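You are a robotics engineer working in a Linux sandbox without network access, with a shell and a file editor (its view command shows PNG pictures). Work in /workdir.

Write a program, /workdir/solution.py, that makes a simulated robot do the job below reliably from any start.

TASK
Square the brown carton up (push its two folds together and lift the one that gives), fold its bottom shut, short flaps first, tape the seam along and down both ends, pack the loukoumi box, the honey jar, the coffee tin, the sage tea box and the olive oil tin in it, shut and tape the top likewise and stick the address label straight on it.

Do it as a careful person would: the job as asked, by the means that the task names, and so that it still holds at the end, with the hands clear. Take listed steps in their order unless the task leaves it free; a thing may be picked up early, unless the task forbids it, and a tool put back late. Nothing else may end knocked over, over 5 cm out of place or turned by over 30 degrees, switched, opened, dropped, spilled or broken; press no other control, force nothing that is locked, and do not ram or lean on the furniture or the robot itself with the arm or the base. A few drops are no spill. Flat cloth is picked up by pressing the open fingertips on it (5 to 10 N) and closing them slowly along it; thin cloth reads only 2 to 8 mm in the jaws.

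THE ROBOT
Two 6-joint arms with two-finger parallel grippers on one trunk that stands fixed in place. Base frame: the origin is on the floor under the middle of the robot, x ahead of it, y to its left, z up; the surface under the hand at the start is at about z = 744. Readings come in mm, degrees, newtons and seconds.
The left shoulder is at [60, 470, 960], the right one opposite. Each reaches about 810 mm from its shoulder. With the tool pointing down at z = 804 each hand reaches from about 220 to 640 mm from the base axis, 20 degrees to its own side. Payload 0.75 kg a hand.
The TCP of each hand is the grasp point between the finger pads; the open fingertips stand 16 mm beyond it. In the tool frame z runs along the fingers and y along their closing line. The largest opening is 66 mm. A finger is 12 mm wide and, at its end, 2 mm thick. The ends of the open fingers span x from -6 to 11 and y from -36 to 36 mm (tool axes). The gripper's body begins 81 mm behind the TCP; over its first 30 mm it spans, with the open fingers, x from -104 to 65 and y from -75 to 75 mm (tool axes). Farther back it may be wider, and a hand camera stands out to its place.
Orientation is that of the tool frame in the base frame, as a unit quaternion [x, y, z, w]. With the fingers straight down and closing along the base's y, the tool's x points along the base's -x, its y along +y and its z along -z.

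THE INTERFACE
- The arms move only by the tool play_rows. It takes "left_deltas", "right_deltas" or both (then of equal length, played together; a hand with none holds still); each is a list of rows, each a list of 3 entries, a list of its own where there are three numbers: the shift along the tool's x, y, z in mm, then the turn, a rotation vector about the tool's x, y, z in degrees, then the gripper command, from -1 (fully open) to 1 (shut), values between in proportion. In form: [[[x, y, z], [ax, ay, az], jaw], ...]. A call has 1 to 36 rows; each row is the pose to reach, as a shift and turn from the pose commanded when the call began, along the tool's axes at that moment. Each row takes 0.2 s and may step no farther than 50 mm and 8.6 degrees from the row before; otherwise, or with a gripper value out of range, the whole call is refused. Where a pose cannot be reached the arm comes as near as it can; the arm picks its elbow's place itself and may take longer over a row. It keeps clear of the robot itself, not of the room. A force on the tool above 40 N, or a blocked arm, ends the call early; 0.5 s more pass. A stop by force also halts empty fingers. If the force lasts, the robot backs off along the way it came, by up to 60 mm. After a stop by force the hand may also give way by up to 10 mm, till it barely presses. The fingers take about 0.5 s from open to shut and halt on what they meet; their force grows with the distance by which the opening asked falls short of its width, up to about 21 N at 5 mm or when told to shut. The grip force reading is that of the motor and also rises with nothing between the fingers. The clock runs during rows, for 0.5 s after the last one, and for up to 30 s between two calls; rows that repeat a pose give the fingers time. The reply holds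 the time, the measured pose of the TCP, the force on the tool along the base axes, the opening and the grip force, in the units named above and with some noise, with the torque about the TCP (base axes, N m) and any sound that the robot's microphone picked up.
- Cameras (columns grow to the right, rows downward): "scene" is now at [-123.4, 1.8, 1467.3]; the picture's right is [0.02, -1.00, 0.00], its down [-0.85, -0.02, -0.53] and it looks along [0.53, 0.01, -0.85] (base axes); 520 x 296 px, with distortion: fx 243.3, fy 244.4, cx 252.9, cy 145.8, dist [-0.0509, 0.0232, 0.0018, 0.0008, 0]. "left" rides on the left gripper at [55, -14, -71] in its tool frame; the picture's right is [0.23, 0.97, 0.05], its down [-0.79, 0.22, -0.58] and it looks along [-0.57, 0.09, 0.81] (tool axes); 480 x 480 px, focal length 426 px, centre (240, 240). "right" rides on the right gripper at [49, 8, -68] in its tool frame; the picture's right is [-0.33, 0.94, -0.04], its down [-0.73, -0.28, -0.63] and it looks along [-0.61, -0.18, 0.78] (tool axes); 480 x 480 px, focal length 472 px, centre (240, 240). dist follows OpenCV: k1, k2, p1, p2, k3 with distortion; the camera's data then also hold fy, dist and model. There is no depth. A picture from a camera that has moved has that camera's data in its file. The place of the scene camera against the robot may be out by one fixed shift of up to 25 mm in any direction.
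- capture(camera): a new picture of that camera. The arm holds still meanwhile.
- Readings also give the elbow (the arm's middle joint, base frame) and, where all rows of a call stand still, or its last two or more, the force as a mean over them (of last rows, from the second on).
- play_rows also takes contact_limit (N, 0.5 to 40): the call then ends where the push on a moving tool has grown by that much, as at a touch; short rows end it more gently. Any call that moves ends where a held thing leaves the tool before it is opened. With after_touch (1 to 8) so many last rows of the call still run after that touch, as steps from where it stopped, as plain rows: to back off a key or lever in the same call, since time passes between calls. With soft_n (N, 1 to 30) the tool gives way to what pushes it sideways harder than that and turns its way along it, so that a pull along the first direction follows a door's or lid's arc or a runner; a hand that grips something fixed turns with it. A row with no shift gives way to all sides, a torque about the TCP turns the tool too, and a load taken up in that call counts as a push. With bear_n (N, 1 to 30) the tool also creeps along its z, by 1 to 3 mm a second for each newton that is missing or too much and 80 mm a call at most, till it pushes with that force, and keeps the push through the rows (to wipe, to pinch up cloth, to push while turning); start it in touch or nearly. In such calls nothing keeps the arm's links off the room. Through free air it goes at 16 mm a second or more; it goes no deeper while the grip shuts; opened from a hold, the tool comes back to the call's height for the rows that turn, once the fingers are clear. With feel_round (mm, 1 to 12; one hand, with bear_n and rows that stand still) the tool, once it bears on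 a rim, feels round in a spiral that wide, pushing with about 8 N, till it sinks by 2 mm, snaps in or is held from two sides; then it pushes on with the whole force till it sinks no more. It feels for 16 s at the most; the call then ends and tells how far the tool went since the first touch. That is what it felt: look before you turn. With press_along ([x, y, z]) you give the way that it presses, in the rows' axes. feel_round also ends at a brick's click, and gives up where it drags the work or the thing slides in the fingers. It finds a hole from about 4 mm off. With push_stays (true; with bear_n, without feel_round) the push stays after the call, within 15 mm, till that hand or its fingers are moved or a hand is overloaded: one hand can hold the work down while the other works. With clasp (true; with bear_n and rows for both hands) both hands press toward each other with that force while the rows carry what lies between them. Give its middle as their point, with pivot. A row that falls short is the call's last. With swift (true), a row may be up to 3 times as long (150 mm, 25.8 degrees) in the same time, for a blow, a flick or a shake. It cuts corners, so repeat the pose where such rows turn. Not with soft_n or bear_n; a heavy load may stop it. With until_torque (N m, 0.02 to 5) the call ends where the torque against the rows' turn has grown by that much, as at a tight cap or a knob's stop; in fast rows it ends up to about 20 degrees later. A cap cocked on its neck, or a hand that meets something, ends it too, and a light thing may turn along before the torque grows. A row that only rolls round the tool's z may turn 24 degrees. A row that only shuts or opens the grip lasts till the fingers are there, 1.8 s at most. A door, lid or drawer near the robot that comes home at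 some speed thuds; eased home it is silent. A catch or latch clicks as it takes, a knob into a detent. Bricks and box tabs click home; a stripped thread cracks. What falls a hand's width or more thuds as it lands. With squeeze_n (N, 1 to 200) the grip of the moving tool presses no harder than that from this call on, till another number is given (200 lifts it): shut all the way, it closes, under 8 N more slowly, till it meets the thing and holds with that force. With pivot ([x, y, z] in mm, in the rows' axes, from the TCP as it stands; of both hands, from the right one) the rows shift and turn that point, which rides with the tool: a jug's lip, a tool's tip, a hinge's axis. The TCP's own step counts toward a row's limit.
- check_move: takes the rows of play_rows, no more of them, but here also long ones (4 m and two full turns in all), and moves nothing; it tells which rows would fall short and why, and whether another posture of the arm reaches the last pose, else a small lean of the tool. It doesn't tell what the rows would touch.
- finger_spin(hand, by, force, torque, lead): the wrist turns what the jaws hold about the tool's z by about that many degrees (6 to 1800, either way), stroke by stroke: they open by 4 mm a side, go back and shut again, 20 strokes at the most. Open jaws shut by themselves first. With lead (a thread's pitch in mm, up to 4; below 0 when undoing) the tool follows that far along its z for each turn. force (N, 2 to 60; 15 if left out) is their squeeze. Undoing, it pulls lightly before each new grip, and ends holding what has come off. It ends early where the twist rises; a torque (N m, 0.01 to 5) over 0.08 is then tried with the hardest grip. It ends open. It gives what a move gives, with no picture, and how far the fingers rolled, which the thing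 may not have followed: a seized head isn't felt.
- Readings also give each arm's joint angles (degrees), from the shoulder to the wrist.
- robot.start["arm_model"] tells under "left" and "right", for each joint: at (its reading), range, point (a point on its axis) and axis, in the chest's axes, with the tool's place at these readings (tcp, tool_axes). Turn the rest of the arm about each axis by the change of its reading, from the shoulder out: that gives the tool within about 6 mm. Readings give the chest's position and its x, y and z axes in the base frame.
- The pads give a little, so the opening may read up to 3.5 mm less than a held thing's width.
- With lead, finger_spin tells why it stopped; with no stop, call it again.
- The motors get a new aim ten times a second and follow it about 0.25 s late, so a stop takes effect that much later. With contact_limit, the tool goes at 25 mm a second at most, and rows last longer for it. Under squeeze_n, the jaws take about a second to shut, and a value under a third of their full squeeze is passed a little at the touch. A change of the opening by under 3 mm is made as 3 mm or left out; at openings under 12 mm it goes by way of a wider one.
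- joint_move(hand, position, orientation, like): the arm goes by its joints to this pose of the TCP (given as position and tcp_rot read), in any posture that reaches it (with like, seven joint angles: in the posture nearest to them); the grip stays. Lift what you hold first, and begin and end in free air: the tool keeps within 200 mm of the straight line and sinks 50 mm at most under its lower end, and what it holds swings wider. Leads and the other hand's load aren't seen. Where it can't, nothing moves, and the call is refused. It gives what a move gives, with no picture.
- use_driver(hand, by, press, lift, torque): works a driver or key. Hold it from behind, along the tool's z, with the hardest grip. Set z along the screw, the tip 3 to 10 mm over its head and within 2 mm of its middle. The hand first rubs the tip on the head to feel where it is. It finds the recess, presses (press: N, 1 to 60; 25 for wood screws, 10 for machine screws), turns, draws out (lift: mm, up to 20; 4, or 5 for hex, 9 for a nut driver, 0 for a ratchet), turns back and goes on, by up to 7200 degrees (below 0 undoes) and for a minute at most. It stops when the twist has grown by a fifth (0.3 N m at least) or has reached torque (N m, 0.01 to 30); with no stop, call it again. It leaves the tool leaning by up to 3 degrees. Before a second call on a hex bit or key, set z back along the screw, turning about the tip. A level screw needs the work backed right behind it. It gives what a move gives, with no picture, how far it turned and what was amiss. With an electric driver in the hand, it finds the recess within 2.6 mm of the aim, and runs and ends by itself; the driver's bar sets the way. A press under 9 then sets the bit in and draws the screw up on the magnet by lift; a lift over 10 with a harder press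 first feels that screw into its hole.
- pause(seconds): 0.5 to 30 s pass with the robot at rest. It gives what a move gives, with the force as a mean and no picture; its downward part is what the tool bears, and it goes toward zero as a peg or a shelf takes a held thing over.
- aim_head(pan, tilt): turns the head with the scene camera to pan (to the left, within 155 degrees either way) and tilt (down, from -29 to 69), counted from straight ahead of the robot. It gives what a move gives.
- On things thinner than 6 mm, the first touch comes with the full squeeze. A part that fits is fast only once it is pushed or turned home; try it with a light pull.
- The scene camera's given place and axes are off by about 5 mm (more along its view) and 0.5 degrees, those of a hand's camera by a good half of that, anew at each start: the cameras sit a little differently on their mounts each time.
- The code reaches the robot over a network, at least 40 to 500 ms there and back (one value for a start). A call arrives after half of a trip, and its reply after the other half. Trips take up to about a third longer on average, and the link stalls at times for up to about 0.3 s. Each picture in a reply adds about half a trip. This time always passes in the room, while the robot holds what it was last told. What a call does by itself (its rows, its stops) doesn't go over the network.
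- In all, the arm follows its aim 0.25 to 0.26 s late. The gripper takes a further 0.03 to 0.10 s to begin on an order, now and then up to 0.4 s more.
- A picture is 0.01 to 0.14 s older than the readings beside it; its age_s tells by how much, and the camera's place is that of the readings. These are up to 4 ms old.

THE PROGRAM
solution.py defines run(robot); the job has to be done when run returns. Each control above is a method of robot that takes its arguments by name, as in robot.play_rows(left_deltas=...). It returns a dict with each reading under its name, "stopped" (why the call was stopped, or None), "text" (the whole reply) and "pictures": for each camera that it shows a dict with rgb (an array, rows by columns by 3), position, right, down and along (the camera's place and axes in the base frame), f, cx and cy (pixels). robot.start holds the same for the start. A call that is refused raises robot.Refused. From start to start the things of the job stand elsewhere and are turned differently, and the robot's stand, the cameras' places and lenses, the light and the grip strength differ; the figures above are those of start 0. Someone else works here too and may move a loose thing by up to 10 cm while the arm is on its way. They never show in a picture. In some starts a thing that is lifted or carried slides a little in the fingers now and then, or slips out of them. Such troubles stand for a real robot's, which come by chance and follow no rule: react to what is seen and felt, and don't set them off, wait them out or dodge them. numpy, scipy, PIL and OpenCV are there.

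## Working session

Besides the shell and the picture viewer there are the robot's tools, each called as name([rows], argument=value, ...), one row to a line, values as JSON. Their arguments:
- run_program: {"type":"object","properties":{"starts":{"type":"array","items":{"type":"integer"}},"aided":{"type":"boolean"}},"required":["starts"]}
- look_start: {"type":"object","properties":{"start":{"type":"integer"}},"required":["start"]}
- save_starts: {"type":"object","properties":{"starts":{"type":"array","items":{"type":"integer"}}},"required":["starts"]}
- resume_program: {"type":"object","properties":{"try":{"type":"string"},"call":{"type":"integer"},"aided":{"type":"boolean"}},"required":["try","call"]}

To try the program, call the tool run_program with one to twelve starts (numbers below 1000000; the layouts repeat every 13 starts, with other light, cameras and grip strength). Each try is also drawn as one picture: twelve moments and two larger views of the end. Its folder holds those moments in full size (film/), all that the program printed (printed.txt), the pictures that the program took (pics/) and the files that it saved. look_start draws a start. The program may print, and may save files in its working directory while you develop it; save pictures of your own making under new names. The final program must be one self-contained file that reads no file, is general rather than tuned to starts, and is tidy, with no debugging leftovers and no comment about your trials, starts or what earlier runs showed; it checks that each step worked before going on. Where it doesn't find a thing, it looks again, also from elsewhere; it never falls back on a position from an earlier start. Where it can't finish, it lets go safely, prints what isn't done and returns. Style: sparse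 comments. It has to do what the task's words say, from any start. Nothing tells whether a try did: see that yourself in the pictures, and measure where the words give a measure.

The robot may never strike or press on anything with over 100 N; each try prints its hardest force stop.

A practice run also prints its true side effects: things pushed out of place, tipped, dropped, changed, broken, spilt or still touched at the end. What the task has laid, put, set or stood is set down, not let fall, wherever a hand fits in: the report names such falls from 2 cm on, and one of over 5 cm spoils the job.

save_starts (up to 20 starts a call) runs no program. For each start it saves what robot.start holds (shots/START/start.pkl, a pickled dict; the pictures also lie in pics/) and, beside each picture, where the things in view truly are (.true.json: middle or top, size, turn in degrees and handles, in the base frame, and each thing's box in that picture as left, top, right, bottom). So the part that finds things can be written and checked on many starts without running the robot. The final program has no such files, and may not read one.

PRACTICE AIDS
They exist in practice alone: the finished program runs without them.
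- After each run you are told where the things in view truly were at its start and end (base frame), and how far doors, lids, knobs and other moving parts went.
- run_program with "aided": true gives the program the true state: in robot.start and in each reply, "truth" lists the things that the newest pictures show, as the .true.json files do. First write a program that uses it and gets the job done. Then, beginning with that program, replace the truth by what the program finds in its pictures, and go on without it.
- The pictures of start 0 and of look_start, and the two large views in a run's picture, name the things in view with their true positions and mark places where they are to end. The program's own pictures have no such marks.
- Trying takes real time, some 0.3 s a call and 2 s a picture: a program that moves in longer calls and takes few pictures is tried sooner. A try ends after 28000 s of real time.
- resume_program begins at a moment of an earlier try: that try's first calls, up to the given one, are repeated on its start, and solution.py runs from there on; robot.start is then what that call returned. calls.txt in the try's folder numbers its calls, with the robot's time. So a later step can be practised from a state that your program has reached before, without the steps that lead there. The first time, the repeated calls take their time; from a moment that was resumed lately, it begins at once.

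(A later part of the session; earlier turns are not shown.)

```bash
cd /workdir && cat src/sight.py
```

```text
# ---------------------------------------------------------------- looking

# Postures from which the hands see the table with their joints spread widely.
SURVEY = {"left": [(-11, -29, 129, 15, 68, -82), (2, 7, 119, 52, 76, -38), (-6, 1, 123, -103, -26, -7),
                   (37, 40, 75, -88, -20, -14), (57, -41, 154, -65, 44, -9), (44, 5, 96, -39, 48, -19),
                   (53, 0, 93, -41, 81, -78), (49, 7, 119, 8, -20, -158), (69, 53, 45, -49, 97, -160),
                   (74, 40, 69, -91, 80, -22), (64, 32, 73, -10, 58, 75), (15, 1, 93, 44, 82, 77)],
          "right": [(-41, 10, 128, 45, 94, -19), (3, -6, 115, -26, 56, -117), (30, 34, 55, 7, 65, -114),
                    (69, 51, 48, -64, 101, -157), (52, -8, 97, -40, 86, -74), (48, 7, 134, -62, 80, 30),
                    (37, 6, 89, 9, 50, 66), (29, -4, 142, -82, -48, 158), (-15, 1, 130, 78, 48, 135),
                    (8, -10, 102, 46, 82, 78), (-31, -1, 118, 61, 67, 33), (-18, 12, 103, 74, 87, 3)]}


def clear_of_arms(view, arms):
    """The pixels that the robot and what it holds do not cover."""
    mask = np.zeros(view.free.shape, np.uint8)
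    for arm in arms:
        centres, radii, _ = arm_balls(arm, arm.true_q, arm.width)
        depth = (centres - view.p) @ view.R[:, 2]
        sizes = (radii + (5 if view.hand == arm.name else 13)) * view.focal[0] / np.maximum(depth, 1)
        for u, size in zip(view.project(centres)[depth > radii + 8], sizes[depth > radii + 8]):
            cv2.circle(mask, tuple(u.round().astype(int).tolist()), int(size) + 1, 1, -1)
    if not view.hand:
        cv2.fillPoly(mask, [view.project([(x, y * side, 830) for x, side in ((155, 1), (-20, -1))
                                          for y in range(-700, 701, 100)]).round().astype(np.int32)], 1)
    return mask == 0


class Sight(Planner):
    def __init__(self, robot):
        super().__init__(robot)
        self.cameras = self.carton = self.gun = self.label = None
        self.blue, self.things, self.moved, self.clutter = {}, {}, set(), np.zeros((0, 2))
        self.sights, self.guesses = [], []

    def look(self, arm=None):
        view = super().look(arm)
        if self.cameras:
            self.cameras.place([view])
            view.tones = tones(view.rgb) - self.blue[view.hand]
        view.free = clear_of_arms(view, self.arms)
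        return view

    def tour(self):
        self.table = 744.0
        self.room = {"low": [Box((500, 0, 770), np.eye(3), (900, 2400, 160))],
                     "far": [Box((850, 0, 880), np.eye(3), (420, 2400, 270))]}
        for arm in self.arms:
            self.park(arm, jaw=OPEN)
        self.call("aim_head", pan=-9, tilt=50)
        views = []
        for arm in self.arms:
            for q in SURVEY[arm.name]:
                self.travel(arm, vec(*q))
                views.append(self.look(arm))
            self.park(arm)
        return views + [self.look()]

    def survey(self):
        views = self.tour()
        found = adjust(views[:-1], feature_tracks(views[:-1]))
        expect(found, "the hand cameras show too little to calibrate the arms")
        self.cameras = Cameras(*found[:2])
        self.take_stock(views)
        for arm in self.arms:
            arm.trim = self.cameras.x[self.cameras.columns(arm.name)]
            self.jump(arm, arm.aim.p, arm.aim.R, arm.solve(arm.aim.p, arm.aim.R, arm.aim_q))

    def take_stock(self, views):
        """Finds the table's colour and all things, and trues the cameras on them."""
        middle = grid(range(330, 720, 8), range(-620, 380, 8), [self.table])
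        for hand in ("left", "right", None):
            seen = np.vstack([pick(tones(v.rgb) * v.free[..., None], v.project(middle)) for v in views if v.hand == hand])
            seen = seen[seen[:, 2] > 4.3]
            cool = seen[:, 1] - seen[:, 0]
            self.blue[hand] = np.median(seen[cool > np.percentile(cool, 80) - 0.12], 0)
        for v in views:
            v.tones = tones(v.rgb) - self.blue[v.hand]
        flat = find(carton_model(Carton((400, -150, self.table + BOARD), turn_z(-90), 2.7), 0.1, height=10), views[::2],
                    range(-160, 200, 20), range(-140, 160, 20), range(-40, 41, 8), reaches=(35, 25, 18, 12, 8, 5))
        fit([flat], views, (30, 20, 12, 8), self.cameras)
        expect(flat.match > 0.3, "the carton is not to be seen")
        self.table = flat.carton(flat.x).p[2] - BOARD
        rest = without(views, flat.shape(flat.x))
        models = [self.search(name, rest) for name in (GUN, LABEL, *GOODS)]
        models = [m for m in models if m.match > 0.35]
        fit([flat, *models], views, (8, 5, 4, 3), self.cameras)
        self.carton = flat.carton(flat.x)
        self.table = self.carton.p[2] - BOARD
        leaflet = find(leaflet_model(self.table), rest, range(560, 1060, 20), range(-500, 200, 20), range(-24, 25, 12),
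                       reaches=(80, 60, 45, 30, 18, 12, 8))
        R = turn_z(leaflet.x[2]) @ turn_y(29)
        self.room = {"leaflet": [Box(vec(*leaflet.x[:2], self.table) + R @ vec(60, 0, 151), R, (140, 450, 320))]}
        for m in models:
            self.note(m.thing(m.x))
        self.map_table(views)
        return flat, leaflet, models  # DEV

    def search(self, name, views):
        """Looks for a thing wherever such a thing may be."""
        size = {GUN: (307, 125, 58), LABEL: (76, 114, 0.2)}.get(name) or GOODS[name][0]
        size = self.things[name].size if name in self.things else size
        model = thing_model(Thing(name, (0, 0, self.table + (75.5 if name == LABEL else size[2] / 2)), 0, size),
                            0.001 if name in self.things else 0.06)
        if name == GUN:
            return find(model, views, range(230, 780, 16), range(-780, -330, 16), range(-84, 109, 12), range(-60, 61, 20))
        if name == LABEL:
            return find(model, views, range(350, 800, 10), range(-120, 400, 10), range(-135, -44, 15))
        return find(model, views, range(200, 800, 8), range(-260, 520, 8), spins=range(0, 180, 180 if size[0] == size[1] else 30))

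    def note(self, thing):
        R = turn_z(thing.yaw)
        self.things[thing.name], self.room[thing.name] = thing, [thing.box()]
        if thing.name == GUN:
            self.room[GUN] = [Box(thing.p + R @ vec(*at, 0), R, size) for at, size in GUN_BLOCKS]
        if thing.name == LABEL:
            self.room["feeder"] = [Box(thing.p + R @ vec(0, 25.5, -38.5), R, (120, 118, 74))]
        return thing

    def map_table(self, views):
        """Notes the places at which there is no table, or something unknown on it."""
        xs, ys = range(100, 1000, 10), range(-1000, 800, 10)
        places = grid(xs, ys, [self.table])
        seen = np.array([pick(v.free, v.project(places)) * (1 if v.hand else 2) for v in views])
        blue = np.array([pick(painted(v, ("table",)), v.project(places)) for v in views])
        bare = ((seen * blue).sum(0) > 0.4 * seen.sum(0) + 0.1).reshape(len(xs), -1).astype(np.uint8)
        _, parts, stats, _ = cv2.connectedComponentsWithStats(cv2.morphologyEx(bare, cv2.MORPH_OPEN, np.ones((4, 4))))
        large = 1 + np.flatnonzero(stats[1:, 4] > 0.25 * stats[1:, 4].max())
        top = cv2.fillConvexPoly(0 * bare, cv2.convexHull(cv2.findNonZero(np.isin(parts, large).astype(np.uint8))), 1)
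        known = (distance(places, self.obstacles() + self.carton.boxes()) < 60).reshape(bare.shape)
        strange = cv2.morphologyEx(((bare == 0) & ~known).astype(np.uint8), cv2.MORPH_OPEN, np.ones((3, 3)))
        self.clutter = places[((top == 0) | (strange > 0)).ravel(), :2]

    def table_at(self, p):
        return np.linalg.norm(self.clutter - p[:2], axis=1).min() - 5

    def room_at(self, p):
        return min(self.table_at(p), distance(p, self.obstacles()))

    def glance(self, target, radius):
        """Pictures from the head and from each hand that faces the target."""
        views = [self.look()]
        for arm in self.arms:
            to = (target - arm.p) @ arm.R - arm.mount[0]
            if unit(to) @ arm.mount[1][:, 2] > cosd(24 + np.degrees(np.arctan2(radius, norm(to)))):
                views.append(self.look(arm))
        return views

    def others(self, name=None):
        """The shapes of what stands on the table, but for one thing."""
        models = [thing_model(thing) for key, thing in self.things.items() if key != name and key in self.room]
        return [part for m in models for part in m.shape(m.x)]

    def see_carton(self, opening=1.5):
        c = self.carton
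        flaps = [0.1 if c.flaps[w, HEAD] > 89.5 or c.opening < 10 else 0.6 + abs(c.flaps[w, HEAD]) / 12 for w in range(4)]
        model, views = carton_model(c, opening, flaps), without(self.glance(c.middle, 110), self.others())
        best = copy(model)
        fit([best], views, (26, 20, 14, 10, 7, 5, 3))
        if best.match < 0.6:
            span = range(-140, 141, 14)
            best = max(best, find(model, views, span, span, range(-30, 31, 10)), key=lambda m: m.match)
        expect(best.match > 0.45, "the carton is not as expected")
        self.carton, self.sights, self.guesses = best.carton(best.x), views, []
        return self.carton

    def carton_states(self):
        """The states that the carton may be in once it is let go."""
        states = [c for c in (self.carton, *self.guesses) if c]
        for c in states[:1]:
            if not c.lying:
                states += [c.folded(*flaps) for flaps in ((0, 50, 0), (0, 86, 52), (52, 86, 52))]
            elif c.stand > 100:
                states += [c.but(opening=2.7), c.but(opening=33), c.but({(LEFT, HEAD): 36}, 81)]
        return states

    def find_carton(self):
        """After a mishap: which of the states that the carton may be in it is in, and where."""
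        found = []
        at, boxes = vec(*self.carton.middle[:2], self.table + 60), [Box((450, -170, self.table), np.eye(3), (440, 500, 540))]
        hands = [self.look(self.face(arm, at + vec(-70, 250 * arm.side, 330), at, boxes)) for arm in self.arms]
        for arm in self.arms:
            self.park(arm, boxes)
        views, span = without([self.look(), *hands], self.others()), range(-140, 141, 14)
        for c in self.carton_states():
            flaps = [0.1 if c.opening < 10 or min(c.flaps[w, HEAD] for w in range(4)) > 89.5 else 8] * 4
            model = find(carton_model(c, 0.1 + 4 * (c.opening > 10), flaps), views, span, span, range(-40, 41, 10))
            found.append((model.match, model.carton(model.x)))
        match, carton = max(found, key=lambda f: f[0])
        expect(match > 0.45, "the carton is not as expected")
        self.carton, self.guesses = carton, []

    def check_carton(self):
        """Makes sure that nobody has moved the carton, and keeps track of the other things."""
        c, view = self.carton, self.look()
        model = carton_model(c, 0.5, [0.1 + abs(c.flaps[wall, HEAD]) / 20 for wall in range(4)])
        fit([model], without([view], self.others()), (20, 14, 10, 7, 5))
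        self.debug("still", 100 * model.match, model.tries, model.x[:3])  # DEV
        expect(model.match > 0.3 and norm(model.x[:3] * [1, 1, 2]) < 10 or model.tries < 40, "the carton has moved")
        views = without([view], carton_parts(c))
        for name in self.things.keys() & self.room.keys():
            old = thing_model(self.things[name])
            fit([old], views, (6, 5))
            if old.match < 0.3 and old.tries > 14:
                new = self.search(name, without(views, self.others(name)))
                if new.match > 0.5 and new.hits > old.hits + 16 and 12 < norm(new.x[:2] - old.mean[:2]) < 130:
                    self.debug("lost", name, 100 * new.match, new.x[:3], self.things[name].p)  # DEV
                    self.moved.add(self.note(new.thing(new.x)).name)

    def contrast(self, patch, around, weights):
        """How much a patch of the carton (in its axes) stood out in the latest pictures."""
        c, found = self.carton, [0]
        for v in self.sights:
            pixels = [v.project(c.middle + points @ c.R.T) for points in (patch, around)]
            normal = c.R @ (np.sign(patch[0]) * (np.ptp(patch, axis=0) == 0))
            seen = [pick(v.tones @ weights, u)[pick(v.free, u) > 0.99] for u in pixels]
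            if unit(v.p - c.middle - c.R @ patch[0]) @ normal > 0.25 and all(len(s) > 0.4 * len(u) for s, u in zip(seen, pixels)):
                found.append(np.median(seen[0]) - np.median(seen[1]))
        return max(found)

    def see_thing(self, name):
        """Where the thing is now; if it has been moved, the hands have a closer look."""
        if name in self.things.keys() - self.moved and self.in_place(name, without([self.look()], carton_parts(self.carton))):
            return self.note(self.things[name])
        self.moved.discard(name)
        return self.seek(name)

    def in_place(self, name, views):
        """False only where the pictures show that it is not."""
        model = thing_model(self.things[name])
        fit([model], views, (12, 8, 5))
        return model.match > 0.35 and norm((model.x - model.mean)[:2]) < 6 or model.tries < 14

    def check_thing(self, name):
        if not self.in_place(name, without(self.glance(self.things[name].p, 0), carton_parts(self.carton))):
            self.moved.add(self.note(self.things[name]).name)
            raise Trouble(f"the {name} has moved")

    def seek(self, name):
        boxes, views = self.carton.boxes() + [Box((500, 0, self.table), np.eye(3), (900, 2000, 160))], []
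        self.room.pop(name, None)
        for arm in self.arms:
            self.park(arm, self.carton.boxes(), OPEN)
        views.append(self.look())
        for sight in ([], [(400, 250), (600, 200)], [(400, -100), (600, -100), (450, -550)]):
            for x, y in sight:
                at = vec(x, y, self.table)
                views.append(self.look(self.face(self.left if y > 0 else self.right, at + vec(-90, 0, 380), at, boxes)))
            model = self.search(name, without(views, carton_parts(self.carton) + self.others(name)))
            if model.match > 0.25:
                at = model.thing(model.x).p
                arm = self.left if at[1] > 0 else self.right
                for side in (-40, 40):
                    eye = at + 130 * turn_z(heading(shoulder(arm.name) - at) + side)[:, 0] + 240 * Z
                    views.append(self.look(self.face(arm, eye, at, boxes)))
                self.park(arm, boxes)
                model = self.search(name, without(views, carton_parts(self.carton)))
                if model.match > 0.4:
                    return self.note(model.thing(model.x))
        raise Trouble(f"the {name} is not to be seen")

    def confirm(self, arm, thing, slack=12):
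        """By how much the thing lies off its noted place, as the hand above it sees it."""
        model = thing_model(thing)
        model.spread[:3] = 6
        fit([model], without([self.look(arm)], carton_parts(self.carton)), (14, 10, 6, 4, 3))
        seen = self.things[thing.name] = model.thing(model.x)
        if model.match < 0.15 and model.tries > 15 or max(norm(seen.p - thing.p), abs(seen.yaw - thing.yaw)) > slack:
            self.moved.add(self.note(seen).name)
            raise Trouble(f"the {thing.name} has moved")
        return seen.p - thing.p

    def see_gun(self):
        """How the gun hangs in the jaws, but for its droop, which goes when the roller bears."""
        arm = self.right

        def shape(x):
            p, R = hanging(*x)
            p, R = arm.p + arm.R @ p, arm.R @ R
            return gun_parts(p, R) + [p + GUN_PLATE @ R.T]

        model, arm.held = Model(shape, USUAL_HANG, [3, 5, 5, 1], "orange", "red"), []
        model.covered, views = True, [self.look(), self.look(arm)]
        views[1].free = clear_of_arms(views[1], [arm])
        fit([model], views, (26, 20, 14, 10, 7, 5, 3, 2))
        self.hang_gun(*hanging(*model.x[:3]))
        expect(model.match > 0.15 and 15 < arm.width < 30, "the tape gun is not in the hand as expected")

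    def hang_gun(self, p, R):
        self.gun, self.right.held = (p, R), [(*(p + R @ ball[:3]), ball[3]) for ball in GUN_BALLS]
```

```bash
cd /workdir && cat src/motion.py src/dev.py; cat e1.py ph.py
```

```text
# ---------------------------------------------------------------- motion

class Trouble(Exception):
    """A step did not work."""


def expect(holds, otherwise):
    if not holds:
        raise Trouble(otherwise)


SAG = vec(0, .17, .09, .75, .48, 1.5)          # degrees per N m of the arm's own weight
GIVE = vec(.7, .25, .2, .9, .7, 2.5)           # degrees per N m of outer load
RUB = vec(.12, .31, .39, .25, .25, .25)        # degrees by which a joint trails
RUB_LOAD = vec(0, .065, .03, 0, 0, 0)
OPEN, SHUT, TIP = -1.0, 1.0, 16.0
DOWN = frame(-Z, x=-X)
NO_PUSH = np.zeros(3)


def jaw_for(width):
    return float(np.clip(1 - width / 33.0, -1, 1))


class Way:
    """A waypoint: the TCP's true pose, the jaw command and the force to exert there."""

    def __init__(self, p, R, jaw=None, push=NO_PUSH):
        self.p, self.R, self.jaw, self.push = np.asarray(p, float), R, jaw, np.asarray(push, float)


def tip_at(point, R, jaw=None, push=NO_PUSH):
    return Way(point - TIP * R[:, 2], R, jaw, push)


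class Arm:
    def __init__(self, name, start):
        self.name, self.side = name, SIDE[name]
        self.trim = np.zeros(len(SPREAD))
        self.read(start)
        camera, R = View(start["pictures"][name]), Rotation.from_quat(start[name + "_tcp_rot"]).as_matrix()
        self.mount = R.T @ (camera.p - start[name + "_position"]), R.T @ camera.R
        self.aim, self.aim_q = Way(self.p, self.R, OPEN), self.q.copy()
        self.sent, self.gripped = None, False
        self.trail, self.bias, self.rub = np.zeros(6), np.zeros(6), RUB.copy()
        self.load, self.load_at, self.push_at, self.held = 0.0, np.zeros(3), np.zeros(3), []

    def read(self, reply):
        n = self.name
        q = np.delete(reply[n + "_joint angles"], 2)
        _, _, p, R = chain(n, q)
        told = Rotation.from_quat(reply[n + "_tcp_rot"]).as_matrix()
        self.q = q + joint_step(n, q, np.r_[reply[n + "_position"] - p, logm(told @ R.T)])
        self.true_q = self.q + joint_error(self.trim, own_weight(n, self.q))
        _, _, p, self.R = chain(n, self.true_q)
        self.p = p + self.trim[6:9]
        self.force, self.width = vec(*reply[n + "_ft_force"]), reply[n + "_grip_width"]

    @property
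    def tip(self):
        return self.p + TIP * self.R[:, 2]

    def solve(self, p, R, near=None, slack=1.0):
        """The posture for this pose that is nearest to near, if it is within the limits."""
        qs = postures(self.name, p - self.trim[6:9], R)
        if near is not None:
            qs = sorted(qs, key=lambda q: np.abs(wrap(q - near)).sum())[:1]
        qs = [q for q in qs if margin(q - self.trim[:6]) >= slack]
        return qs[0] if qs else None

    def learn(self, share):
        """Makes up from now on for a share of what the joints have just missed their aim by."""
        miss = np.clip(joint_step(self.name, self.q, np.r_[self.aim.p - self.p, logm(self.aim.R @ self.R.T)]), -1.2, 1.2)
        self.bias = np.clip(self.bias + share / 2 * miss, -1.2, 1.2)
        self.rub = np.clip(self.rub + share / 2 * miss * self.trail, 0, 1.5)

    def command(self, q, way, trail):
        """The pose to ask for so that the soft joints come to rest at q."""
        weight = own_weight(self.name, q)
        outer = torques(self.name, q, way.p + way.R @ self.load_at, -self.load * Z)
        outer -= torques(self.name, q, way.p + way.R @ self.push_at, way.push)
        asked = q - joint_error(self.trim, weight) - SAG * weight - GIVE * outer + self.bias
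        asked += (self.rub + RUB_LOAD * np.abs(weight + outer)) * trail
        return chain(self.name, np.clip(asked, LIMITS[:, 0] + 0.3, LIMITS[:, 1] - 0.3))[2:]


class Rig:
    def __init__(self, robot):
        self.robot = robot
        self.left, self.right = Arm("left", robot.start), Arm("right", robot.start)
        self.arms = (self.left, self.right)

    def call(self, name, **args):
        try:
            reply = getattr(self.robot, name)(**args)
        except self.robot.Refused as why:
            raise Trouble(f"{name} was refused: {why}")
        if "left_position" in reply:
            for arm in self.arms:
                arm.read(reply)
        return reply

    def jump(self, arm, p, R, q=None):
        """Goes by the joints, through free air."""
        q = arm.solve(p, R) if q is None else q
        if q is None:
            raise Trouble(f"out of the {arm.name} hand's reach")
        way = Way(p, R, arm.aim.jaw)
        trail = np.clip(arm.trail + (q - arm.aim_q) / 0.15, -1, 1)
        self.send(arm, (way, q, trail, arm.command(q, way, trail)))

    def send(self, arm, row):
        _, q, _, (p, R) = row
        reply = self.call("joint_move", hand=arm.name, position=p.tolist(), like=np.insert(q, 2, 0).tolist(),
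                          orientation=Rotation.from_matrix(R).as_quat().tolist())
        arm.aim, arm.aim_q, arm.trail, arm.sent = row
        self.check(reply, [arm])

    def resume(self, arm):
        if arm.sent is None:
            self.jump(arm, arm.aim.p, arm.aim.R, arm.aim_q)

    def check(self, reply, arms):
        why = reply["stopped"] or next((key for key in reply if "out of reach" in key), None)
        if why:
            self.left.sent = self.right.sent = None
            for arm in arms:
                arm.aim, arm.aim_q = Way(arm.p, arm.R, arm.aim.jaw), arm.true_q
            raise Trouble(f"the arm was {why.split(';')[0]}")

    def move(self, arm, *ways, **how):
        self.move_both({arm: ways}, **how)

    def move_both(self, paths, step=25.0, turn=6.0, free=False, **options):
        """Straight lines through the waypoints, which the hands reach together; free: they end touching nothing."""
        for arm in paths:
            self.resume(arm)
        rows = {arm: [(arm.aim, arm.aim_q, arm.trail, arm.sent)] for arm in paths}
        for k in range(max(map(len, paths.values()))):
            legs = {arm: (rows[arm][-1][0], ways[min(k, len(ways) - 1)]) for arm, ways in paths.items()}
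            n = max(max(norm(b.p - a.p) / step, norm(logm(a.R.T @ b.R)) / turn, norm(b.push - a.push) / 3, 1)
                    for a, b in legs.values())
            n = int(np.ceil(n - 1e-6))
            for arm, (a, b) in legs.items():
                spin = logm(a.R.T @ b.R)
                for t in np.arange(1, n + 1) / n:
                    way = Way(a.p + t * (b.p - a.p), a.R @ expm(t * spin), a.jaw if b.jaw is None else b.jaw,
                              a.push + t * (b.push - a.push))
                    _, before, trail, _ = rows[arm][-1]
                    q = arm.solve(way.p, way.R, before)
                    if q is None or np.abs(q - before).max() > 45:
                        raise Trouble(f"out of the {arm.name} hand's reach")
                    trail = np.clip(trail + (q - before) / 0.15, -1, 1)
                    rows[arm].append((way, q, trail, arm.command(q, way, trail)))
        self.play(rows, options)
        for arm in paths if free else ():
            arm.learn(0.85)

    def play(self, rows, options):
        k = 1
        while k < len(next(iter(rows.values()))):
            steps = [(r, r[k][3][0] - r[k - 1][3][0], logm(r[k - 1][3][1].T @ r[k][3][1])) for r in rows.values()]
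            if all(norm(shift) < 48 and norm(turn) < 8.3 for _, shift, turn in steps):
                k += 1
                continue
            for r, shift, turn in steps:
                p, R = r[k - 1][3]
                r.insert(k, (*r[k][:3], (p + shift / 2, R @ expm(turn / 2))))
        total, first = len(next(iter(rows.values()))), 1
        while first < total:
            end = first + 1
            while end < min(total, first + 36) and all(
                    norm(logm(arm.sent[1].T @ r[end][3][1])) < 150 for arm, r in rows.items()):
                end += 1
            deltas = {}
            for arm, r in rows.items():
                p0, R0 = arm.sent
                deltas[arm.name + "_deltas"] = [[(R0.T @ (p - p0)).tolist(), logm(R0.T @ R).tolist(), way.jaw]
                                                for way, _, _, (p, R) in r[first:end]]
            reply = self.call("play_rows", **deltas, **options)
            gave = re.search(r"row (\d+).*held thing left", reply["stopped"] or "")
            if gave and not any(arm.gripped for arm in rows):
                # A flap that gives way between the fingers ends the call like a lost load.
                end = min(end, first + int(gave[1]))
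                for arm in self.arms:
                    if arm.sent:
                        self.send(arm, rows[arm][end - 1] if arm in rows else (arm.aim, arm.aim_q, arm.trail, arm.sent))
            else:
                for arm, r in rows.items():
                    arm.aim, arm.aim_q, arm.trail, arm.sent = r[end - 1]
                self.check(reply, rows)
            first = end

    def jaws(self, arm, jaw, rows=3, **options):
        arm.gripped = False
        self.move(arm, *[Way(arm.aim.p, arm.aim.R, jaw, arm.aim.push)] * rows, **options)

    def grasp(self, arm, name, width, slack, squeeze=200):
        self.jaws(arm, SHUT, 7, squeeze_n=squeeze)
        expect(abs(arm.width - width) < slack, f"missed the {name}")
        arm.gripped = True

    def look(self, arm=None):
        camera = arm.name if arm else "scene"
        return View(self.call("capture", camera=camera)["pictures"][camera], arm)


import pickle, json, os, time, traceback, glob
np.set_printoptions(precision=1, suppress=True, linewidth=190)
LOG = open("log.txt", "w")
REC, VIEWS, TRUTH, STATES, SEEN = [], [], {}, {}, []
DEV = dict(n=0, moved=0, off=None, t0=time.time())
DRY = os.getcwd().startswith("/tmp/dry")
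def log(*a): print(*a, file=LOG, flush=True)
def ff(a): return " ".join("%.0f" % k for k in np.atleast_1d(a)).replace("-0", "0")
_call, _look, _check = Rig.call, Sight.look, Rig.check
def dev_call(self, name, **kw):
    DEV["n"] += 1
    r = _call(self, name, **kw)
    for t in r.get("truth", []) if name == "capture" else []:
        TRUTH[t["name"]] = dict(t, n=DEV["n"])
    if name != "capture":
        DEV["moved"] = DEV["n"]
        REC.append(dict(n=DEV["n"], f=name, kw=kw, r={k: v for k, v in r.items() if k not in ("truth", "text")}))
        if r.get("stopped") or r.get("heard"): log(DEV["n"], "  !!", r.get("stopped") or "", r.get("heard") or "")
    return r
def dev_check(self, reply, arms):
    for a in arms:
        log(DEV["n"], a.name[0], "p", a.p.round(), "e", a.p - a.aim.p, logm(a.R @ a.aim.R.T), "q", a.q.round(), "F", a.force.round(), "w", a.width)
        REC[-1][a.name] = dict(q=a.q, true_q=a.true_q, aim_q=a.aim_q, sent=a.sent, p=a.p, R=a.R, aim=(a.aim.p, a.aim.R, a.aim.push), trail=a.trail)
    _check(self, reply, arms)
def fresh(): return {k: t for k, t in TRUTH.items() if t["n"] >= DEV["moved"]}
def dev_look(self, arm=None):
    v = _look(self, arm)
    v.n, v.truth = DEV["n"], fresh()
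    VIEWS.append(dict(vars(v), tones=None, maps={}))
    log(DEV["n"], "pic", arm.name if arm else "scene")
    return v
Rig.call, Sight.look, Rig.check = dev_call, dev_look, dev_check
NAMES = dict(front=FRONT, right=RIGHT, back=BACK, left=LEFT)
def true_carton(guess, truth=None):
    pts, flaps, opening = {}, {}, None
    for k, t in (truth or fresh()).items():
        w = k.split()
        if w[1:2] != ["carton"] or w[-1] == "inside": continue
        key = FRONT if len(w) == 2 else NAMES[w[2]] if w[3] == "wall" else (NAMES[w[2]], HEAD if w[3] == "bottom" else FOOT)
        pts[key] = mine(t["centre"])
        if isinstance(key, tuple): flaps[key] = t["now"]
        elif key: opening = 180 - t["now"] if key == BACK else t["now"]
    if len(pts) < 3 or opening is None: return None
    B = Carton(np.zeros(3), np.eye(3), opening).but(flaps).boards()
    m, w = np.array([B[k].p for k in pts]), np.array(list(pts.values()))
    R = Rotation.align_vectors(w - w.mean(0), m - m.mean(0))[0].as_matrix()
    c = Carton(w.mean(0) - R @ m.mean(0), R, opening, {k: flaps.get(k, np.nan) for k in guess.flaps})
    return max([c, c.half_turned(), c.upended(), c.upended().half_turned()], key=lambda k: np.trace(k.R.T @ guess.R))
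def mine(p):
    return vec(*p) if DEV["off"] is None else DEV["off"][0] @ p + DEV["off"][1]
def tell(c):
    if c is None: return "-"
    return f"({ff(c.middle)}) y{c.yaw:.0f} t{np.degrees(np.arccos(min(1, abs(c.R[2]).max()))):.0f} o{c.opening:.0f} H[{ff([c.flaps[w,HEAD] for w in range(4)])}]"
def diff(c, t):
    if t is None: return ""
    return f"({ff(c.middle - t.middle)}) y{c.yaw - t.yaw:.1f} o{c.opening - t.opening:.0f} H[{ff([c.flaps[w,HEAD] - t.flaps[w,HEAD] for w in range(4)])}]"
_fit = fit
def fit(models, *a, **k):
    _fit(models, *a, **k); DEV["match"] = DEV.get("match", []) + ["%.2f/%d" % (models[0].match, models[0].tries)]
def state(g): return pickle.dumps(({k: v for k, v in vars(g).items() if k != "robot"} | dict(sights=[]), DEV["off"]))
def real(g): return not isinstance(g, Rehearsal)
def wrapped(cls, name, after=None, keep=False):
    old = getattr(cls, name)
    def new(g, *a, **k):
        if not real(g): return old(g, *a, **k)
        n = DEV["n"]
        if keep:
            STATES.setdefault(n, state(g)); log(f"== {n} {name} {' '.join(x if isinstance(x, str) else ff(x) for x in a if isinstance(x, (str, int, float, np.ndarray)))} {time.time() - DEV['t0']:.0f}s")
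        else: SEEN.append((name, n, state(g), pickle.dumps(a))); DEV["match"] = []
        r = None
        try:
            r = old(g, *a, **k); return r
        except Trouble as e:
            DEV.get("last") is e or log(DEV["n"], "  TROUBLE", name, e); DEV["last"] = e; raise
        finally:
            if after: after(g, r, *a)
    setattr(cls, name, new)
def ms(): m = DEV["match"]; return " ".join(m[:1] + sorted(m[1:])[-1:])
def after_survey(g, r):
    k = [k for k in g.things if k in TRUTH]
    if len(k) > 2:
        m, w = np.array([TRUTH[n]["centre"] for n in k]), np.array([g.things[n].p for n in k])
        R = turn_z(logm(Rotation.align_vectors((w - w.mean(0)) * [1, 1, 0], (m - m.mean(0)) * [1, 1, 0])[0].as_matrix())[2])
        DEV["off"] = R, w.mean(0) - R @ m.mean(0); log("   found", len(k), "off", ff((w - m).mean(0)), "worst", ff(np.abs(w - m @ R.T - DEV["off"][1]).max(0)), "C", diff(g.carton, true_carton(g.carton, TRUTH)))
def after_carton(g, r, *a): log("   C", DEV["n"], tell(g.carton), ms(), "err", diff(g.carton, true_carton(g.carton)))
def after_thing(g, r, name):
    t = fresh().get(name); log("   T", DEV["n"], name, r and ff(r.p), ms(), t and r and "err " + ff(r.p - mine(t["centre"])) + " tilt %s" % t["tilt"])
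def after_confirm(g, r, arm, th, *a):
    t = fresh().get(th.name); log("   conf", DEV["n"], r is not None and ff(r), ms(), t and "true " + ff(mine(t["centre"]) - th.p))
def true_roller(g):
    t = fresh().get(GUN)
    if not t: return None
    R = g.right; c, h = R.R.T @ (mine(t['centre']) - R.p), R.R.T @ (mine(t['handles'][0]) - R.p)
    u = unit((c - h) * [1, 0, 1]); G = np.column_stack([u, Y, np.cross(u, Y)])
    return h - G @ vec(-96, -16.5, 29) + G @ ROLLER
def after_gun(g, r):
    t = true_roller(g); log("   G", DEV["n"], ff(g.gun[0] + g.gun[1] @ ROLLER), ms(), t is not None and "true " + ff(t))
def spy(g):
    if DRY or not TRUTH or not SPY: return
    g.look(); k = true_carton(g.carton); s = tell(k); t = fresh().get(GUN)
    if g.gun and k and t:
        cc, h = mine(t['centre']), mine(t['handles'][0]); a, n = k.R[:, 0], k.R[:, 2]
        r = rot(n, -18.3) @ unit(cc - h) * 236.5 + h - k.middle - 64.5 * Z; u = rot(n, -10) @ unit(cc - h)
        s += ' roller s %.0f z %.0f o %.0f lean %.0f' % (r @ a, r[2], r @ n, np.degrees(np.arctan2(-u @ a, -u[2])))
    elif k: s += " tips " + " | ".join(ff((a.tip - k.middle) @ k.R) for a in g.arms)
    log("   spy", DEV["n"], s, "F", ff(g.left.force), "|", ff(g.right.force))
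def inside(g, *a):
    if not DRY and TRUTH: g.look()
    c = true_carton(g.carton) or g.carton
    log("   in", *[f"{k[:3]}({ff(((mine(t['centre']) - c.middle) @ c.R)[[0, 2]])}) y{wrap(t['yaw'] - c.yaw, 180):.0f} t{t['tilt']:.0f} z{t['foot_top_z'][0] - g.table:.0f}" for k, t in fresh().items() if k in GOODS and norm(t["centre"] - c.middle) < 150])
Job.spy, SPY, Job.debug = spy, True, lambda g, *a: real(g) and log("   dbg", *[x if isinstance(x, str) else ff(x) for x in a])
if DRY:
    expect = lambda h, w: h or w.startswith(("missed", "the ")) or (_ for _ in ()).throw(Trouble(w))
    for k in ("see_carton", "see_thing", "see_gun", "confirm", "check_carton", "check_thing"): setattr(Sight, k, getattr(Rehearsal, k))
    Taping.check_strip = Rehearsal.check_strip; Labelling.see_label = Rehearsal.see_label; Sight.find_carton = Rehearsal.see_carton
    Sight.survey = lambda g: (vars(g).update(pickle.load(open(f"/workdir/cal/g{os.environ['ST']}.pkl", "rb"))), [g.park(a) for a in g.arms])
else:
    for k, f in dict(see_carton=after_carton, find_carton=after_carton, see_thing=after_thing, confirm=after_confirm, see_gun=after_gun).items(): wrapped(Sight, k, f)
for k, f in dict(survey=after_survey, drag=None, unfold=None, lock=None, stand_up=None, lay_over=None, slide=None, pack=inside, bring_near=None, fold_left_flap=None,
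                 fold_flaps=None, square_up=None, at_best_spot=None, shut=None, tape_other_end=None, fill=None, address=None, lay_strip=None, take_label=None, lay_label=None, seek=None, let_go=None).items(): wrapped(Job, k, f, True)
_choose, _travel = Planner.choose, Planner.travel
def dev_choose(self, arm, options, *a, **k):
    w, q = _choose(self, arm, options, *a, **k); z = w[-1].R[:, 2]
    if real(self): DEV[tuple(q[0])] = ("   chose", arm.name[0], options.index(w), "of", len(options), "score %.1f gap %.1f" % self.rating, "tilt %.0f toward %.0f" % (np.degrees(np.arccos(min(1, -z[2]))), heading(z)), q[-1].round())
    return w, q
def dev_travel(self, arm, goal, *a, **k):
    if tuple(goal) in DEV: log(*DEV.pop(tuple(goal)))
    _travel(self, arm, goal, *a, **k)
Planner.choose, Planner.travel = dev_choose, dev_travel
_play = Rig.play
def dev_play(self, rows, options):
    n = DEV.get("slow")
    if not n or sys._getframe(1).f_code.co_name == "travel": return _play(self, rows, options)
    for k in range(0, len(next(iter(rows.values()))) - 1, n):
        _play(self, {a: r[k:k + n + 1] for a, r in rows.items()}, options); spy(self)
        for a in DEV.get("cams", ""): self.look(self.left if a == "l" else self.right)
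Rig.play = dev_play
import sys, types
for _k in (Arm, Way, Box, Carton, Thing, Cameras):
    _k.__module__ = "off"; setattr(sys.modules.setdefault("off", types.ModuleType("off")), _k.__name__, _k)
def restore(robot, run, call):
    d = glob.glob(f"/workdir/runs/{run}")[0]; g = Job.__new__(Job)
    STATES.update({k: v for k, v in pickle.load(open(d + "/states.pkl", "rb")).items() if k <= call})
    v, DEV["off"] = pickle.loads(STATES[call]); vars(g).update(v, robot=robot); DEV["n"] = DEV["moved"] = call
    for a in g.arms:
        if DRY: robot.put(a.name, *a.sent, np.insert(a.q, 2, 0).tolist())
        else: a.read(robot.start)
    TRUTH["x"] = dict(n=-1)
    return g
print = lambda *a, _p=print, **k: _p(*a, **k) if k else log(DEV["n"], "  PRINT", *a)
def run(robot):
    try:
        g = main(robot)
        STATES[DEV["n"]] = state(g); log(f"== {DEV['n']} end {time.time() - DEV['t0']:.0f}s")
    except Exception:
        e = traceback.format_exc().split("\n"); log("FAIL " + " > ".join(k for k in (l.split(" in ")[-1] for l in e if l.startswith("  File")) if k not in "run main <lambda> new at_best_spot dev_play dev_check move_both <genexpr> dev_choose dev_travel".split()), e[-2])
    for k, v in dict(rec=REC, views=VIEWS, states=STATES, seen=SEEN).items(): pickle.dump(v, open(k + ".pkl", "wb"))
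def main(robot):
    g=Job(robot);g.survey()
    for f in PH: f(g)
    return g
PH=list(STEPS.values())[1:]+[Job.let_go]
```

```bash
cd /workdir && grep -n "GOODS" -A6 src/fit.py | head -30; ./after 101; (./mk e1.py && time python3 dry.py 12 | tail -3)
```

```text
227:GOODS = {"loukoumi box": ((100, 52, 33), "pink"), "honey jar": ((53, 53, 64), "gold", "orange"),
228-         "coffee tin": ((55, 55, 72), "red", "maroon", "steel", "white", "glare"), "sage tea box": ((62, 42, 70), "yellow"),
229-         "olive oil tin": ((52, 34, 72), "green")}
230-GUN, LABEL = "red tape gun", "address label"
231-# In the gun's own axes: toward the nose, toward the roll's side and up, from the table under its middle.
232-HANDLE, ROLLER = vec(-92, -16.5, 29), vec(138, -52, 29)
233-GUN_PLATE = vec(*[(*at, z) for at in ((-37, -35), (-37, 22), (62, 20), (147, -47), (142, -60)) for z in (0, 4)])
--
254:        if thing.name not in GOODS:
255-            return thing.at((*x[:2], thing.p[2] + x[5] - thing.size[2]), x[2])
256-        return Thing(thing.name, (*x[:2], thing.p[2] + (x[5] - thing.size[2]) / 2), 0 if thing.round else x[2], size)
257-
258-    def shape(x):
259-        t = moved(x)
260-        if t.name == GUN:
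--
262:        return [corners(t.p, turn_z(t.yaw), t.size - FRINGE * (t.name in GOODS), 20 if t.round else 4)]
263-
264:    spread = slack * (thing.size if thing.name in GOODS else np.full(3, 60))
265:    paints = {GUN: ("orange", "red"), LABEL: ("white", "glare")}.get(thing.name) or GOODS[thing.name][1:]
266-    model = Model(shape, [*thing.p[:2], thing.yaw, *thing.size], [30, 30, 30, *spread], *paints)
267-    model.thing = moved
268-    return model
269-
270-
271-def leaflet_model(table):
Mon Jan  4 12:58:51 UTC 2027
101
--- 39 (layout 0)
294 TROUBLE pack the arm was stopped in row 5 (right hand): the held thing left the tool
== 311 seek loukoumi box 907s
 dbg label 93 121 2 0 -1 6
 dbg label 96 167 -3 -1 0 0
== 655 end 1964s
--- 43 (layout 4)
== 552 seek red tape gun 1493s
 dbg label 97 160 3 0 -1 6
 dbg label 97 171 -3 -1 1 0
== 636 end 1768s
--- 46 (layout 7)
 dbg label 92 113 2 1 0 5
 dbg label 88 136 -1 1 1 0
== 617 end 1703s
--- 48 (layout 9)
66 TROUBLE drag the arm was stopped in row 20 (right hand): the force on the tool passed its limit at 41 N (the readings are from 
87 TROUBLE drag the arm was stopped in row 22 (right hand): the force on the tool passed its limit at 41 N (the readings are from 
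108 TROUBLE drag the arm was stopped in row 22 (right hand): the force on the tool passed its limit at 40 N (the readings are from
460 TROUBLE bring_near the arm was stopped in row 7 (left hand): the held thing left the tool
== 475 seek olive oil tin 1200s
501 TROUBLE seek the olive oil tin is not to be seen
== 514 seek olive oil tin 1276s
 dbg label 95 153 3 0 0 6
 dbg label 98 177 -4 -2 0 0
== 732 end 1956s
--- 50 (layout 11)
310 TROUBLE confirm the loukoumi box has moved
== 325 seek loukoumi box 887s
 dbg label 91 137 2 0 0 5
 dbg label 98 167 -4 -2 0 0
== 687 end 1894s
--- 51 (layout 12)
270 TROUBLE lay_strip the tape does not lie along the seam and down the end
330 TROUBLE lay_strip the tape does not lie along the seam and down the end
423 TROUBLE bring_near the arm was stopped in row 5 (left hand): the held thing left the tool
547 TROUBLE pack the sage tea box does not go down
== 560 seek sage tea box 1548s
570 TROUBLE confirm the sage tea box has moved
== 583 seek sage tea box 1594s
734 TROUBLE lay_strip the tape does not lie along the seam and down the end
794 TROUBLE lay_strip the tape does not lie along the seam and down the end
854 TROUBLE lay_strip the tape does not lie along the seam and down the end
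914 TROUBLE lay_strip the tape does not lie along the seam and down the end
1028 TROUBLE lay_strip the red tape gun has moved
== 1041 seek red tape gun 2863s
1093 TROUBLE lay_strip the tape does not lie along the seam and down the end
1153 TROUBLE lay_strip the tape does not lie along the seam and down the end
1213 TROUBLE lay_strip the tape does not lie along the seam and down the end
   in lou(78 9) y77 t0 z5 sag(19 16) y83 t5 z1 oli(-57 35) y-57 t0 z4
   in lou(79 18) y78 t0 z4 sag(23 28) y89 t6 z0 oli(-55 35) y-57 t0 z4
   in lou(78 15) y77 t0 z5 sag(18 23) y85 t5 z1 oli(-57 35) y-54 t0 z5
   in lou(78 21) y80 t0 z4 sag(19 27) y-89 t5 z-0 oli(-72 52) y-55 t180 z4
   in lou(74 14) y77 t0 z5 sag(19 22) y85 t5 z1 oli(-55 35) y-54 t0 z5
   in lou(79 14) y76 t0 z5 sag(21 34) y90 t6 z1 oli(-56 34) y-57 t0 z5
12 == 375 end 100s
real	1m40.569s
user	1m40.552s
sys	0m0.144s
```

```bash
cd /workdir && ./lr 101:48 55 135 200 | cut -c1-200
```

```text
56 r p [480 -406 1059] e [0.1 -1.1 -0.9] F [-9 4 0] w 65.9
 chose r 0 of 1 score -0.7 gap 166.9 tilt 0 toward -180 [-2 -17 111 0 85 -2]
58 r p [331 -480 1040] e [0.6 0.1 0.3] F [8 -1 3] w 65.9
60 l p [331 481 1040] e [0.9 1.3 -0.4] F [-6 1 -4] w 65.9
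61 r p [329 -480 1040] e [-0.5 0.1 0.3] F [9 0 4] w 65.9
 found 7 off 4 1 3 worst 1 2 4 C (-1 0 2) y-0.0 o0 H[0 0 0 0]
== 61 square_up 169s
== 61 drag 174s
 chose l 95 of 96 score -9.4 gap 12.7 tilt 45 toward 1 [71 52 59 -49 63 -87]
62 l p [535 114 933] e [-2.2 -1.8 -0.8] F [-9 8 0] w 65.9
63 l p [443 -96 849] e [-3.6 -1.9 -0.1] F [-7 13 3] w 65.9
 chose r 13 of 96 score -1.1 gap 33.2 tilt 0 toward -149 [24 14 115 0 51 -6]
64 r p [307 -326 855] e [-0.3 -1.6 1.1] F [2 1 4] w 65.9
 dbg still 70 229 3 -3 0
 dbg goal 391 -209 741 -93
66 !! stopped in row 20 (right hand):  at 41 N
66 l p [448 -97 758] e [65.8 -47.3 4.8] F [1 -2 0] w 65.7
66 r p [306 -323 764] e [-86.1 0.5 5.6] F [-3 -2 6] w 65.5
66 TROUBLE drag the arm was stopped in row 20 (right hand):  at 41 N
== 66 let_go 187s
67 l p [448 -97 759] e [0.2 -0.3 0.2] F [-6 10 5] w 65.9
68 l p [448 -97 759] e [0.4 -0.4 0.4] F [-6 14 6] w 65.9
69 l p [311 -16 882] e [1.5 0.2 0.2] F [4 -11 -6] w 65.9
70 r p [307 -323 764] e [0.1 -0.1 0.1] F [-3 -2 4] w 65.9
71 r p [307 -323 764] e [0.1 -0.1 0.1] F [-4 -2 4] w 65.9
72 r p [307 -324 941] e [0.2 -0.8 1.2] F [0 0 -6] w 65.9
 chose l 0 of 1 score -0.9 gap 166.2 tilt 0 toward -180 [-2 -16 111 0 85 -2]
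73 l p [408 400 1007] e [-0.7 -0.2 -1.1] F [10 -4 1] w 65.9
74 l p [331 480 1039] e [0.7 -0.1 -0.6] F [8 0 2] w 65.9
 chose r 0 of 1 score -0.3 gap 173.0 tilt 0 toward -180 [-2 -17 113 0 84 -2]
75 r p [331 -480 1041] e [0.9 -0.1 0.9] F [0 0 -6] w 65.9
 chose l 33 of 270 score -8.7 gap 65.8 tilt 60 toward -113 [47 24 67 58 69 46]
76 l p [315 -34 1105] e [-1.3 0.1 0.3] F [-8 9 -3] w 65.9
 chose r 5 of 270 score -1.4 gap 36.6 tilt 74 toward 67 [-36 -18 141 70 92 52]
78 r p [313 -421 1054] e [0.4 0.1 -0.5] F [1 -0 2] w 65.9
 chose l 0 of 1 score -0.6 gap 166.2 tilt 0 toward -180 [-2 -16 111 0 85 -2]
80 l p [331 480 1041] e [1.1 0.1 1.4] F [7 -0 2] w 65.9
 chose r 0 of 1 score -0.7 gap 32.0 tilt 0 toward -180 [-2 -17 113 0 84 -2]
81 r p [330 -479 1039] e [0 0.8 -0.6] F [-6 -1 -2] w 65.9
 C 82 (371 -229 741) y-124 t0 o2 H[7 4 -1 -1] 0.84/671 0.85/723 err (-1 0 2) y0.0 o0 H[nan 4 -1 nan]
== 82 square_up 226s
== 82 drag 229s
 chose l 95 of 96 score -10.2 gap 11.9 tilt 45 toward 1 [71 52 58 -49 63 -88]
83 l p [538 116 934] e [-0.1 0.6 -0.4] F [-10 8 -1] w 65.9
84 l p [450 -95 851] e [2.1 -1.2 1.1] F [-5 7 3] w 65.9
 chose r 15 of 96 score -1.1 gap 33.2 tilt 0 toward -119 [24 14 115 0 51 -37]
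85 r p [308 -325 855] e [0.7 -0.2 1.2] F [1 1 4] w 65.9
 dbg still 77 234 1 0 0
 dbg goal 391 -209 741 -93
87 !! stopped in row 22 (right hand):  at 41 N
87 l p [448 -93 763] e [65.9 -43.3 9.5] F [-6 11 5] w 65.9
87 r p [309 -324 763] e [-84 -0.6 4.4] F [5 3 0] w 65.9
87 TROUBLE drag the arm was stopped in row 22 (right hand):  at 41 N
== 87 let_go 245s
88 l p [448 -92 763] e [0.3 0.3 -0.1] F [-6 14 4] w 65.9
89 l p [448 -92 763] e [0.3 0.3 -0.1] F [-4 7 4] w 65.9
90 l p [308 -13 884] e [0.1 1.9 -1.5] F [5 -11 -5] w 65.9
91 r p [309 -324 763] e [0.3 -0.1 0.3] F [-4 -2 4] w 65.9
92 r p [309 -324 763] e [0.3 -0.1 0.3] F [-4 -3 4] w 65.9
93 r p [309 -324 920] e [0.2 -0 1.1] F [-0 0 -6] w 65.9
 chose l 0 of 1 score -0.9 gap 166.2 tilt 0 toward -180 [-2 -16 111 0 85 -2]
94 l p [410 381 992] e [-2.9 -1.1 -1.9] F [8 -4 0] w 65.9
95 l p [329 480 1038] e [-0.8 -0.4 -1.8] F [8 0 2] w 65.9
 chose r 0 of 1 score -0.3 gap 173.0 tilt 0 toward -180 [-2 -17 113 0 84 -2]
96 r p [331 -481 1040] e [1.3 -0.6 -0.4] F [0 1 -5] w 65.9
 chose l 33 of 270 score -8.7 gap 65.8 tilt 60 toward -113 [47 24 67 58 69 46]
97 l p [315 -34 1105] e [-1.5 0.1 0.6] F [-8 9 -3] w 65.9
 chose r 5 of 270 score -1.4 gap 36.6 tilt 74 toward 67 [-36 -18 141 70 92 52]
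99 r p [313 -420 1054] e [0.3 0.7 0.2] F [2 -0 3] w 65.9
 chose l 0 of 1 score -0.6 gap 166.2 tilt 0 toward -180 [-2 -16 111 0 85 -2]
101 l p [329 480 1041] e [-1 -0.1 0.8] F [8 -0 2] w 65.9
 chose r 0 of 1 score -0.7 gap 32.0 tilt 0 toward -180 [-2 -17 113 0 84 -2]
102 r p [330 -478 1039] e [-0.2 1.8 -0.9] F [-5 -0 -3] w 65.9
 C 103 (372 -227 742) y-122 t0 o2 H[7 4 -1 -1] 0.86/717 0.85/718 err (-1 0 2) y0.1 o0 H[nan 4 -1 nan]
== 103 square_up 284s
== 103 drag 287s
 chose l 95 of 96 score -9.9 gap 11.7 tilt 45 toward -1 [70 51 61 -49 61 -88]
104 l p [536 120 933] e [0.4 0.7 -0.8] F [-9 8 -0] w 65.9
105 l p [446 -89 849] e [0.8 0.9 -0.6] F [-8 13 3] w 65.9
 chose r 15 of 96 score -1.1 gap 33.1 tilt 0 toward -121 [25 14 115 0 51 -35]
106 r p [310 -324 855] e [-0.3 0.1 1.2] F [1 1 4] w 65.9
 dbg still 73 237 0 0 0
 dbg goal 392 -207 742 -93
108 !! stopped in row 22 (right hand):  at 40 N
108 l p [442 -86 759] e [58.3 -38.6 5.9] F [-3 7 3] w 65.7
108 r p [317 -323 764] e [-76.6 -1.6 5.4] F [3 2 5] w 65.9
108 TROUBLE drag the arm was stopped in row 22 (right hand):  at 40 N
== 108 let_go 302s
109 l p [442 -87 761] e [0.1 -0.8 1.3] F [-2 6 2] w 65.9
110 l p [442 -87 761] e [0.1 -0.7 1.2] F [-2 9 2] w 65.9
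111 l p [302 -12 882] e [1.6 1.2 -1 ] F [4 -11 -6] w 65.9
112 r p [317 -323 763] e [-0.3 0.1 -0.3] F [-5 -3 2] w 65.9
113 r p [317 -323 763] e [-0.1 0.1 -0.3] F [-6 -4 2] w 65.9
114 r p [317 -323 921] e [0.5 -0.4 0.4] F [-0 -0 -5] w 65.9
 chose l 0 of 1 score -0.9 gap 166.2 tilt 0 toward -180 [-2 -16 111 0 85 -2]
115 l p [408 399 1022] e [0.2 -1 -0.1] F [9 -4 0] w 65.9
116 l p [331 479 1040] e [0.8 -0.7 -0.4] F [8 -0 1] w 65.9
 chose r 0 of 1 score -0.3 gap 173.0 tilt 0 toward -180 [-2 -17 113 0 84 -2]
117 r p [330 -481 1040] e [0.1 -1.2 0 ] F [1 -0 -5] w 65.9
 chose l 33 of 270 score -8.7 gap 65.8 tilt 60 toward -113 [46 24 68 58 69 45]
118 l p [317 -31 1105] e [-0.3 0.7 0.6] F [-8 9 -2] w 65.9
 chose r 5 of 270 score -1.4 gap 36.4 tilt 74 toward 67 [-35 -18 141 71 91 52]
120 r p [314 -419 1053] e [0.6 0.2 -1.3] F [2 -1 3] w 65.9
 chose l 0 of 1 score -0.6 gap 166.2 tilt 0 toward -180 [-2 -16 111 0 85 -2]
122 l p [330 480 1039] e [0.3 -0 -1.4] F [7 0 2] w 65.9
 chose r 0 of 1 score -0.7 gap 32.0 tilt 0 toward -180 [-2 -17 113 0 84 -2]
123 r p [330 -479 1040] e [0.3 0.5 -0.3] F [-7 -0 -4] w 65.9
 C 124 (373 -224 742) y-120 t0 o2 H[8 5 -1 -1] 0.86/715 0.87/706 err (-1 0 2) y0.1 o0 H[nan 5 -1 nan]
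== 124 square_up 340s
== 124 drag 343s
 chose l 68 of 96 score -7.6 gap 20.8 tilt 30 toward -33 [62 42 71 -21 42 41]
125 l p [444 -84 852] e [-2.7 -1.6 0.1] F [-6 9 2] w 65.9
 chose r 4 of 96 score -1.1 gap 32.9 tilt 0 toward 87 [25 14 114 0 51 -62]
126 r p [318 -325 855] e [1.9 -1.5 1.3] F [2 1 5] w 65.9
 dbg still 82 308 0 0 0
 dbg goal 393 -204 742 -93
128 l p [388 -41 763] e [-1.5 -0.4 2 ] F [2 -5 -3] w 65.9
128 r p [394 -317 764] e [-0.5 0.9 0.6] F [-2 0 -0] w 65.9
129 l p [392 -39 855] e [2.1 1.2 2.8] F [2 -1 -6] w 65.9
129 r p [394 -318 855] e [-0.2 -0.2 0.5] F [-1 0 -7] w 65.9
 C 132 (393 -198 742) y-90 t0 o2 H[8 5 -1 -1] 0.92/464 err (-1 0 2) y-0.0 o0 H[8 5 -1 -1]
== 132 unfold 365s
 chose l 0 of 6 score -3.1 gap 7.9 tilt 46 toward -90 [46 41 99 84 30 -117]
133 l p [362 17 848] e [-0.5 -0.6 1.7] F [7 -10 -5] w 16.4
 chose r 1 of 20 score -4.1 gap 16.9 tilt 35 toward 72 [24 0 131 50 34 3]
134 r p [360 -424 846] e [0.4 -0.2 0.3] F [8 -1 -5] w 16.4
 dbg still 98 375 0 0 0
```

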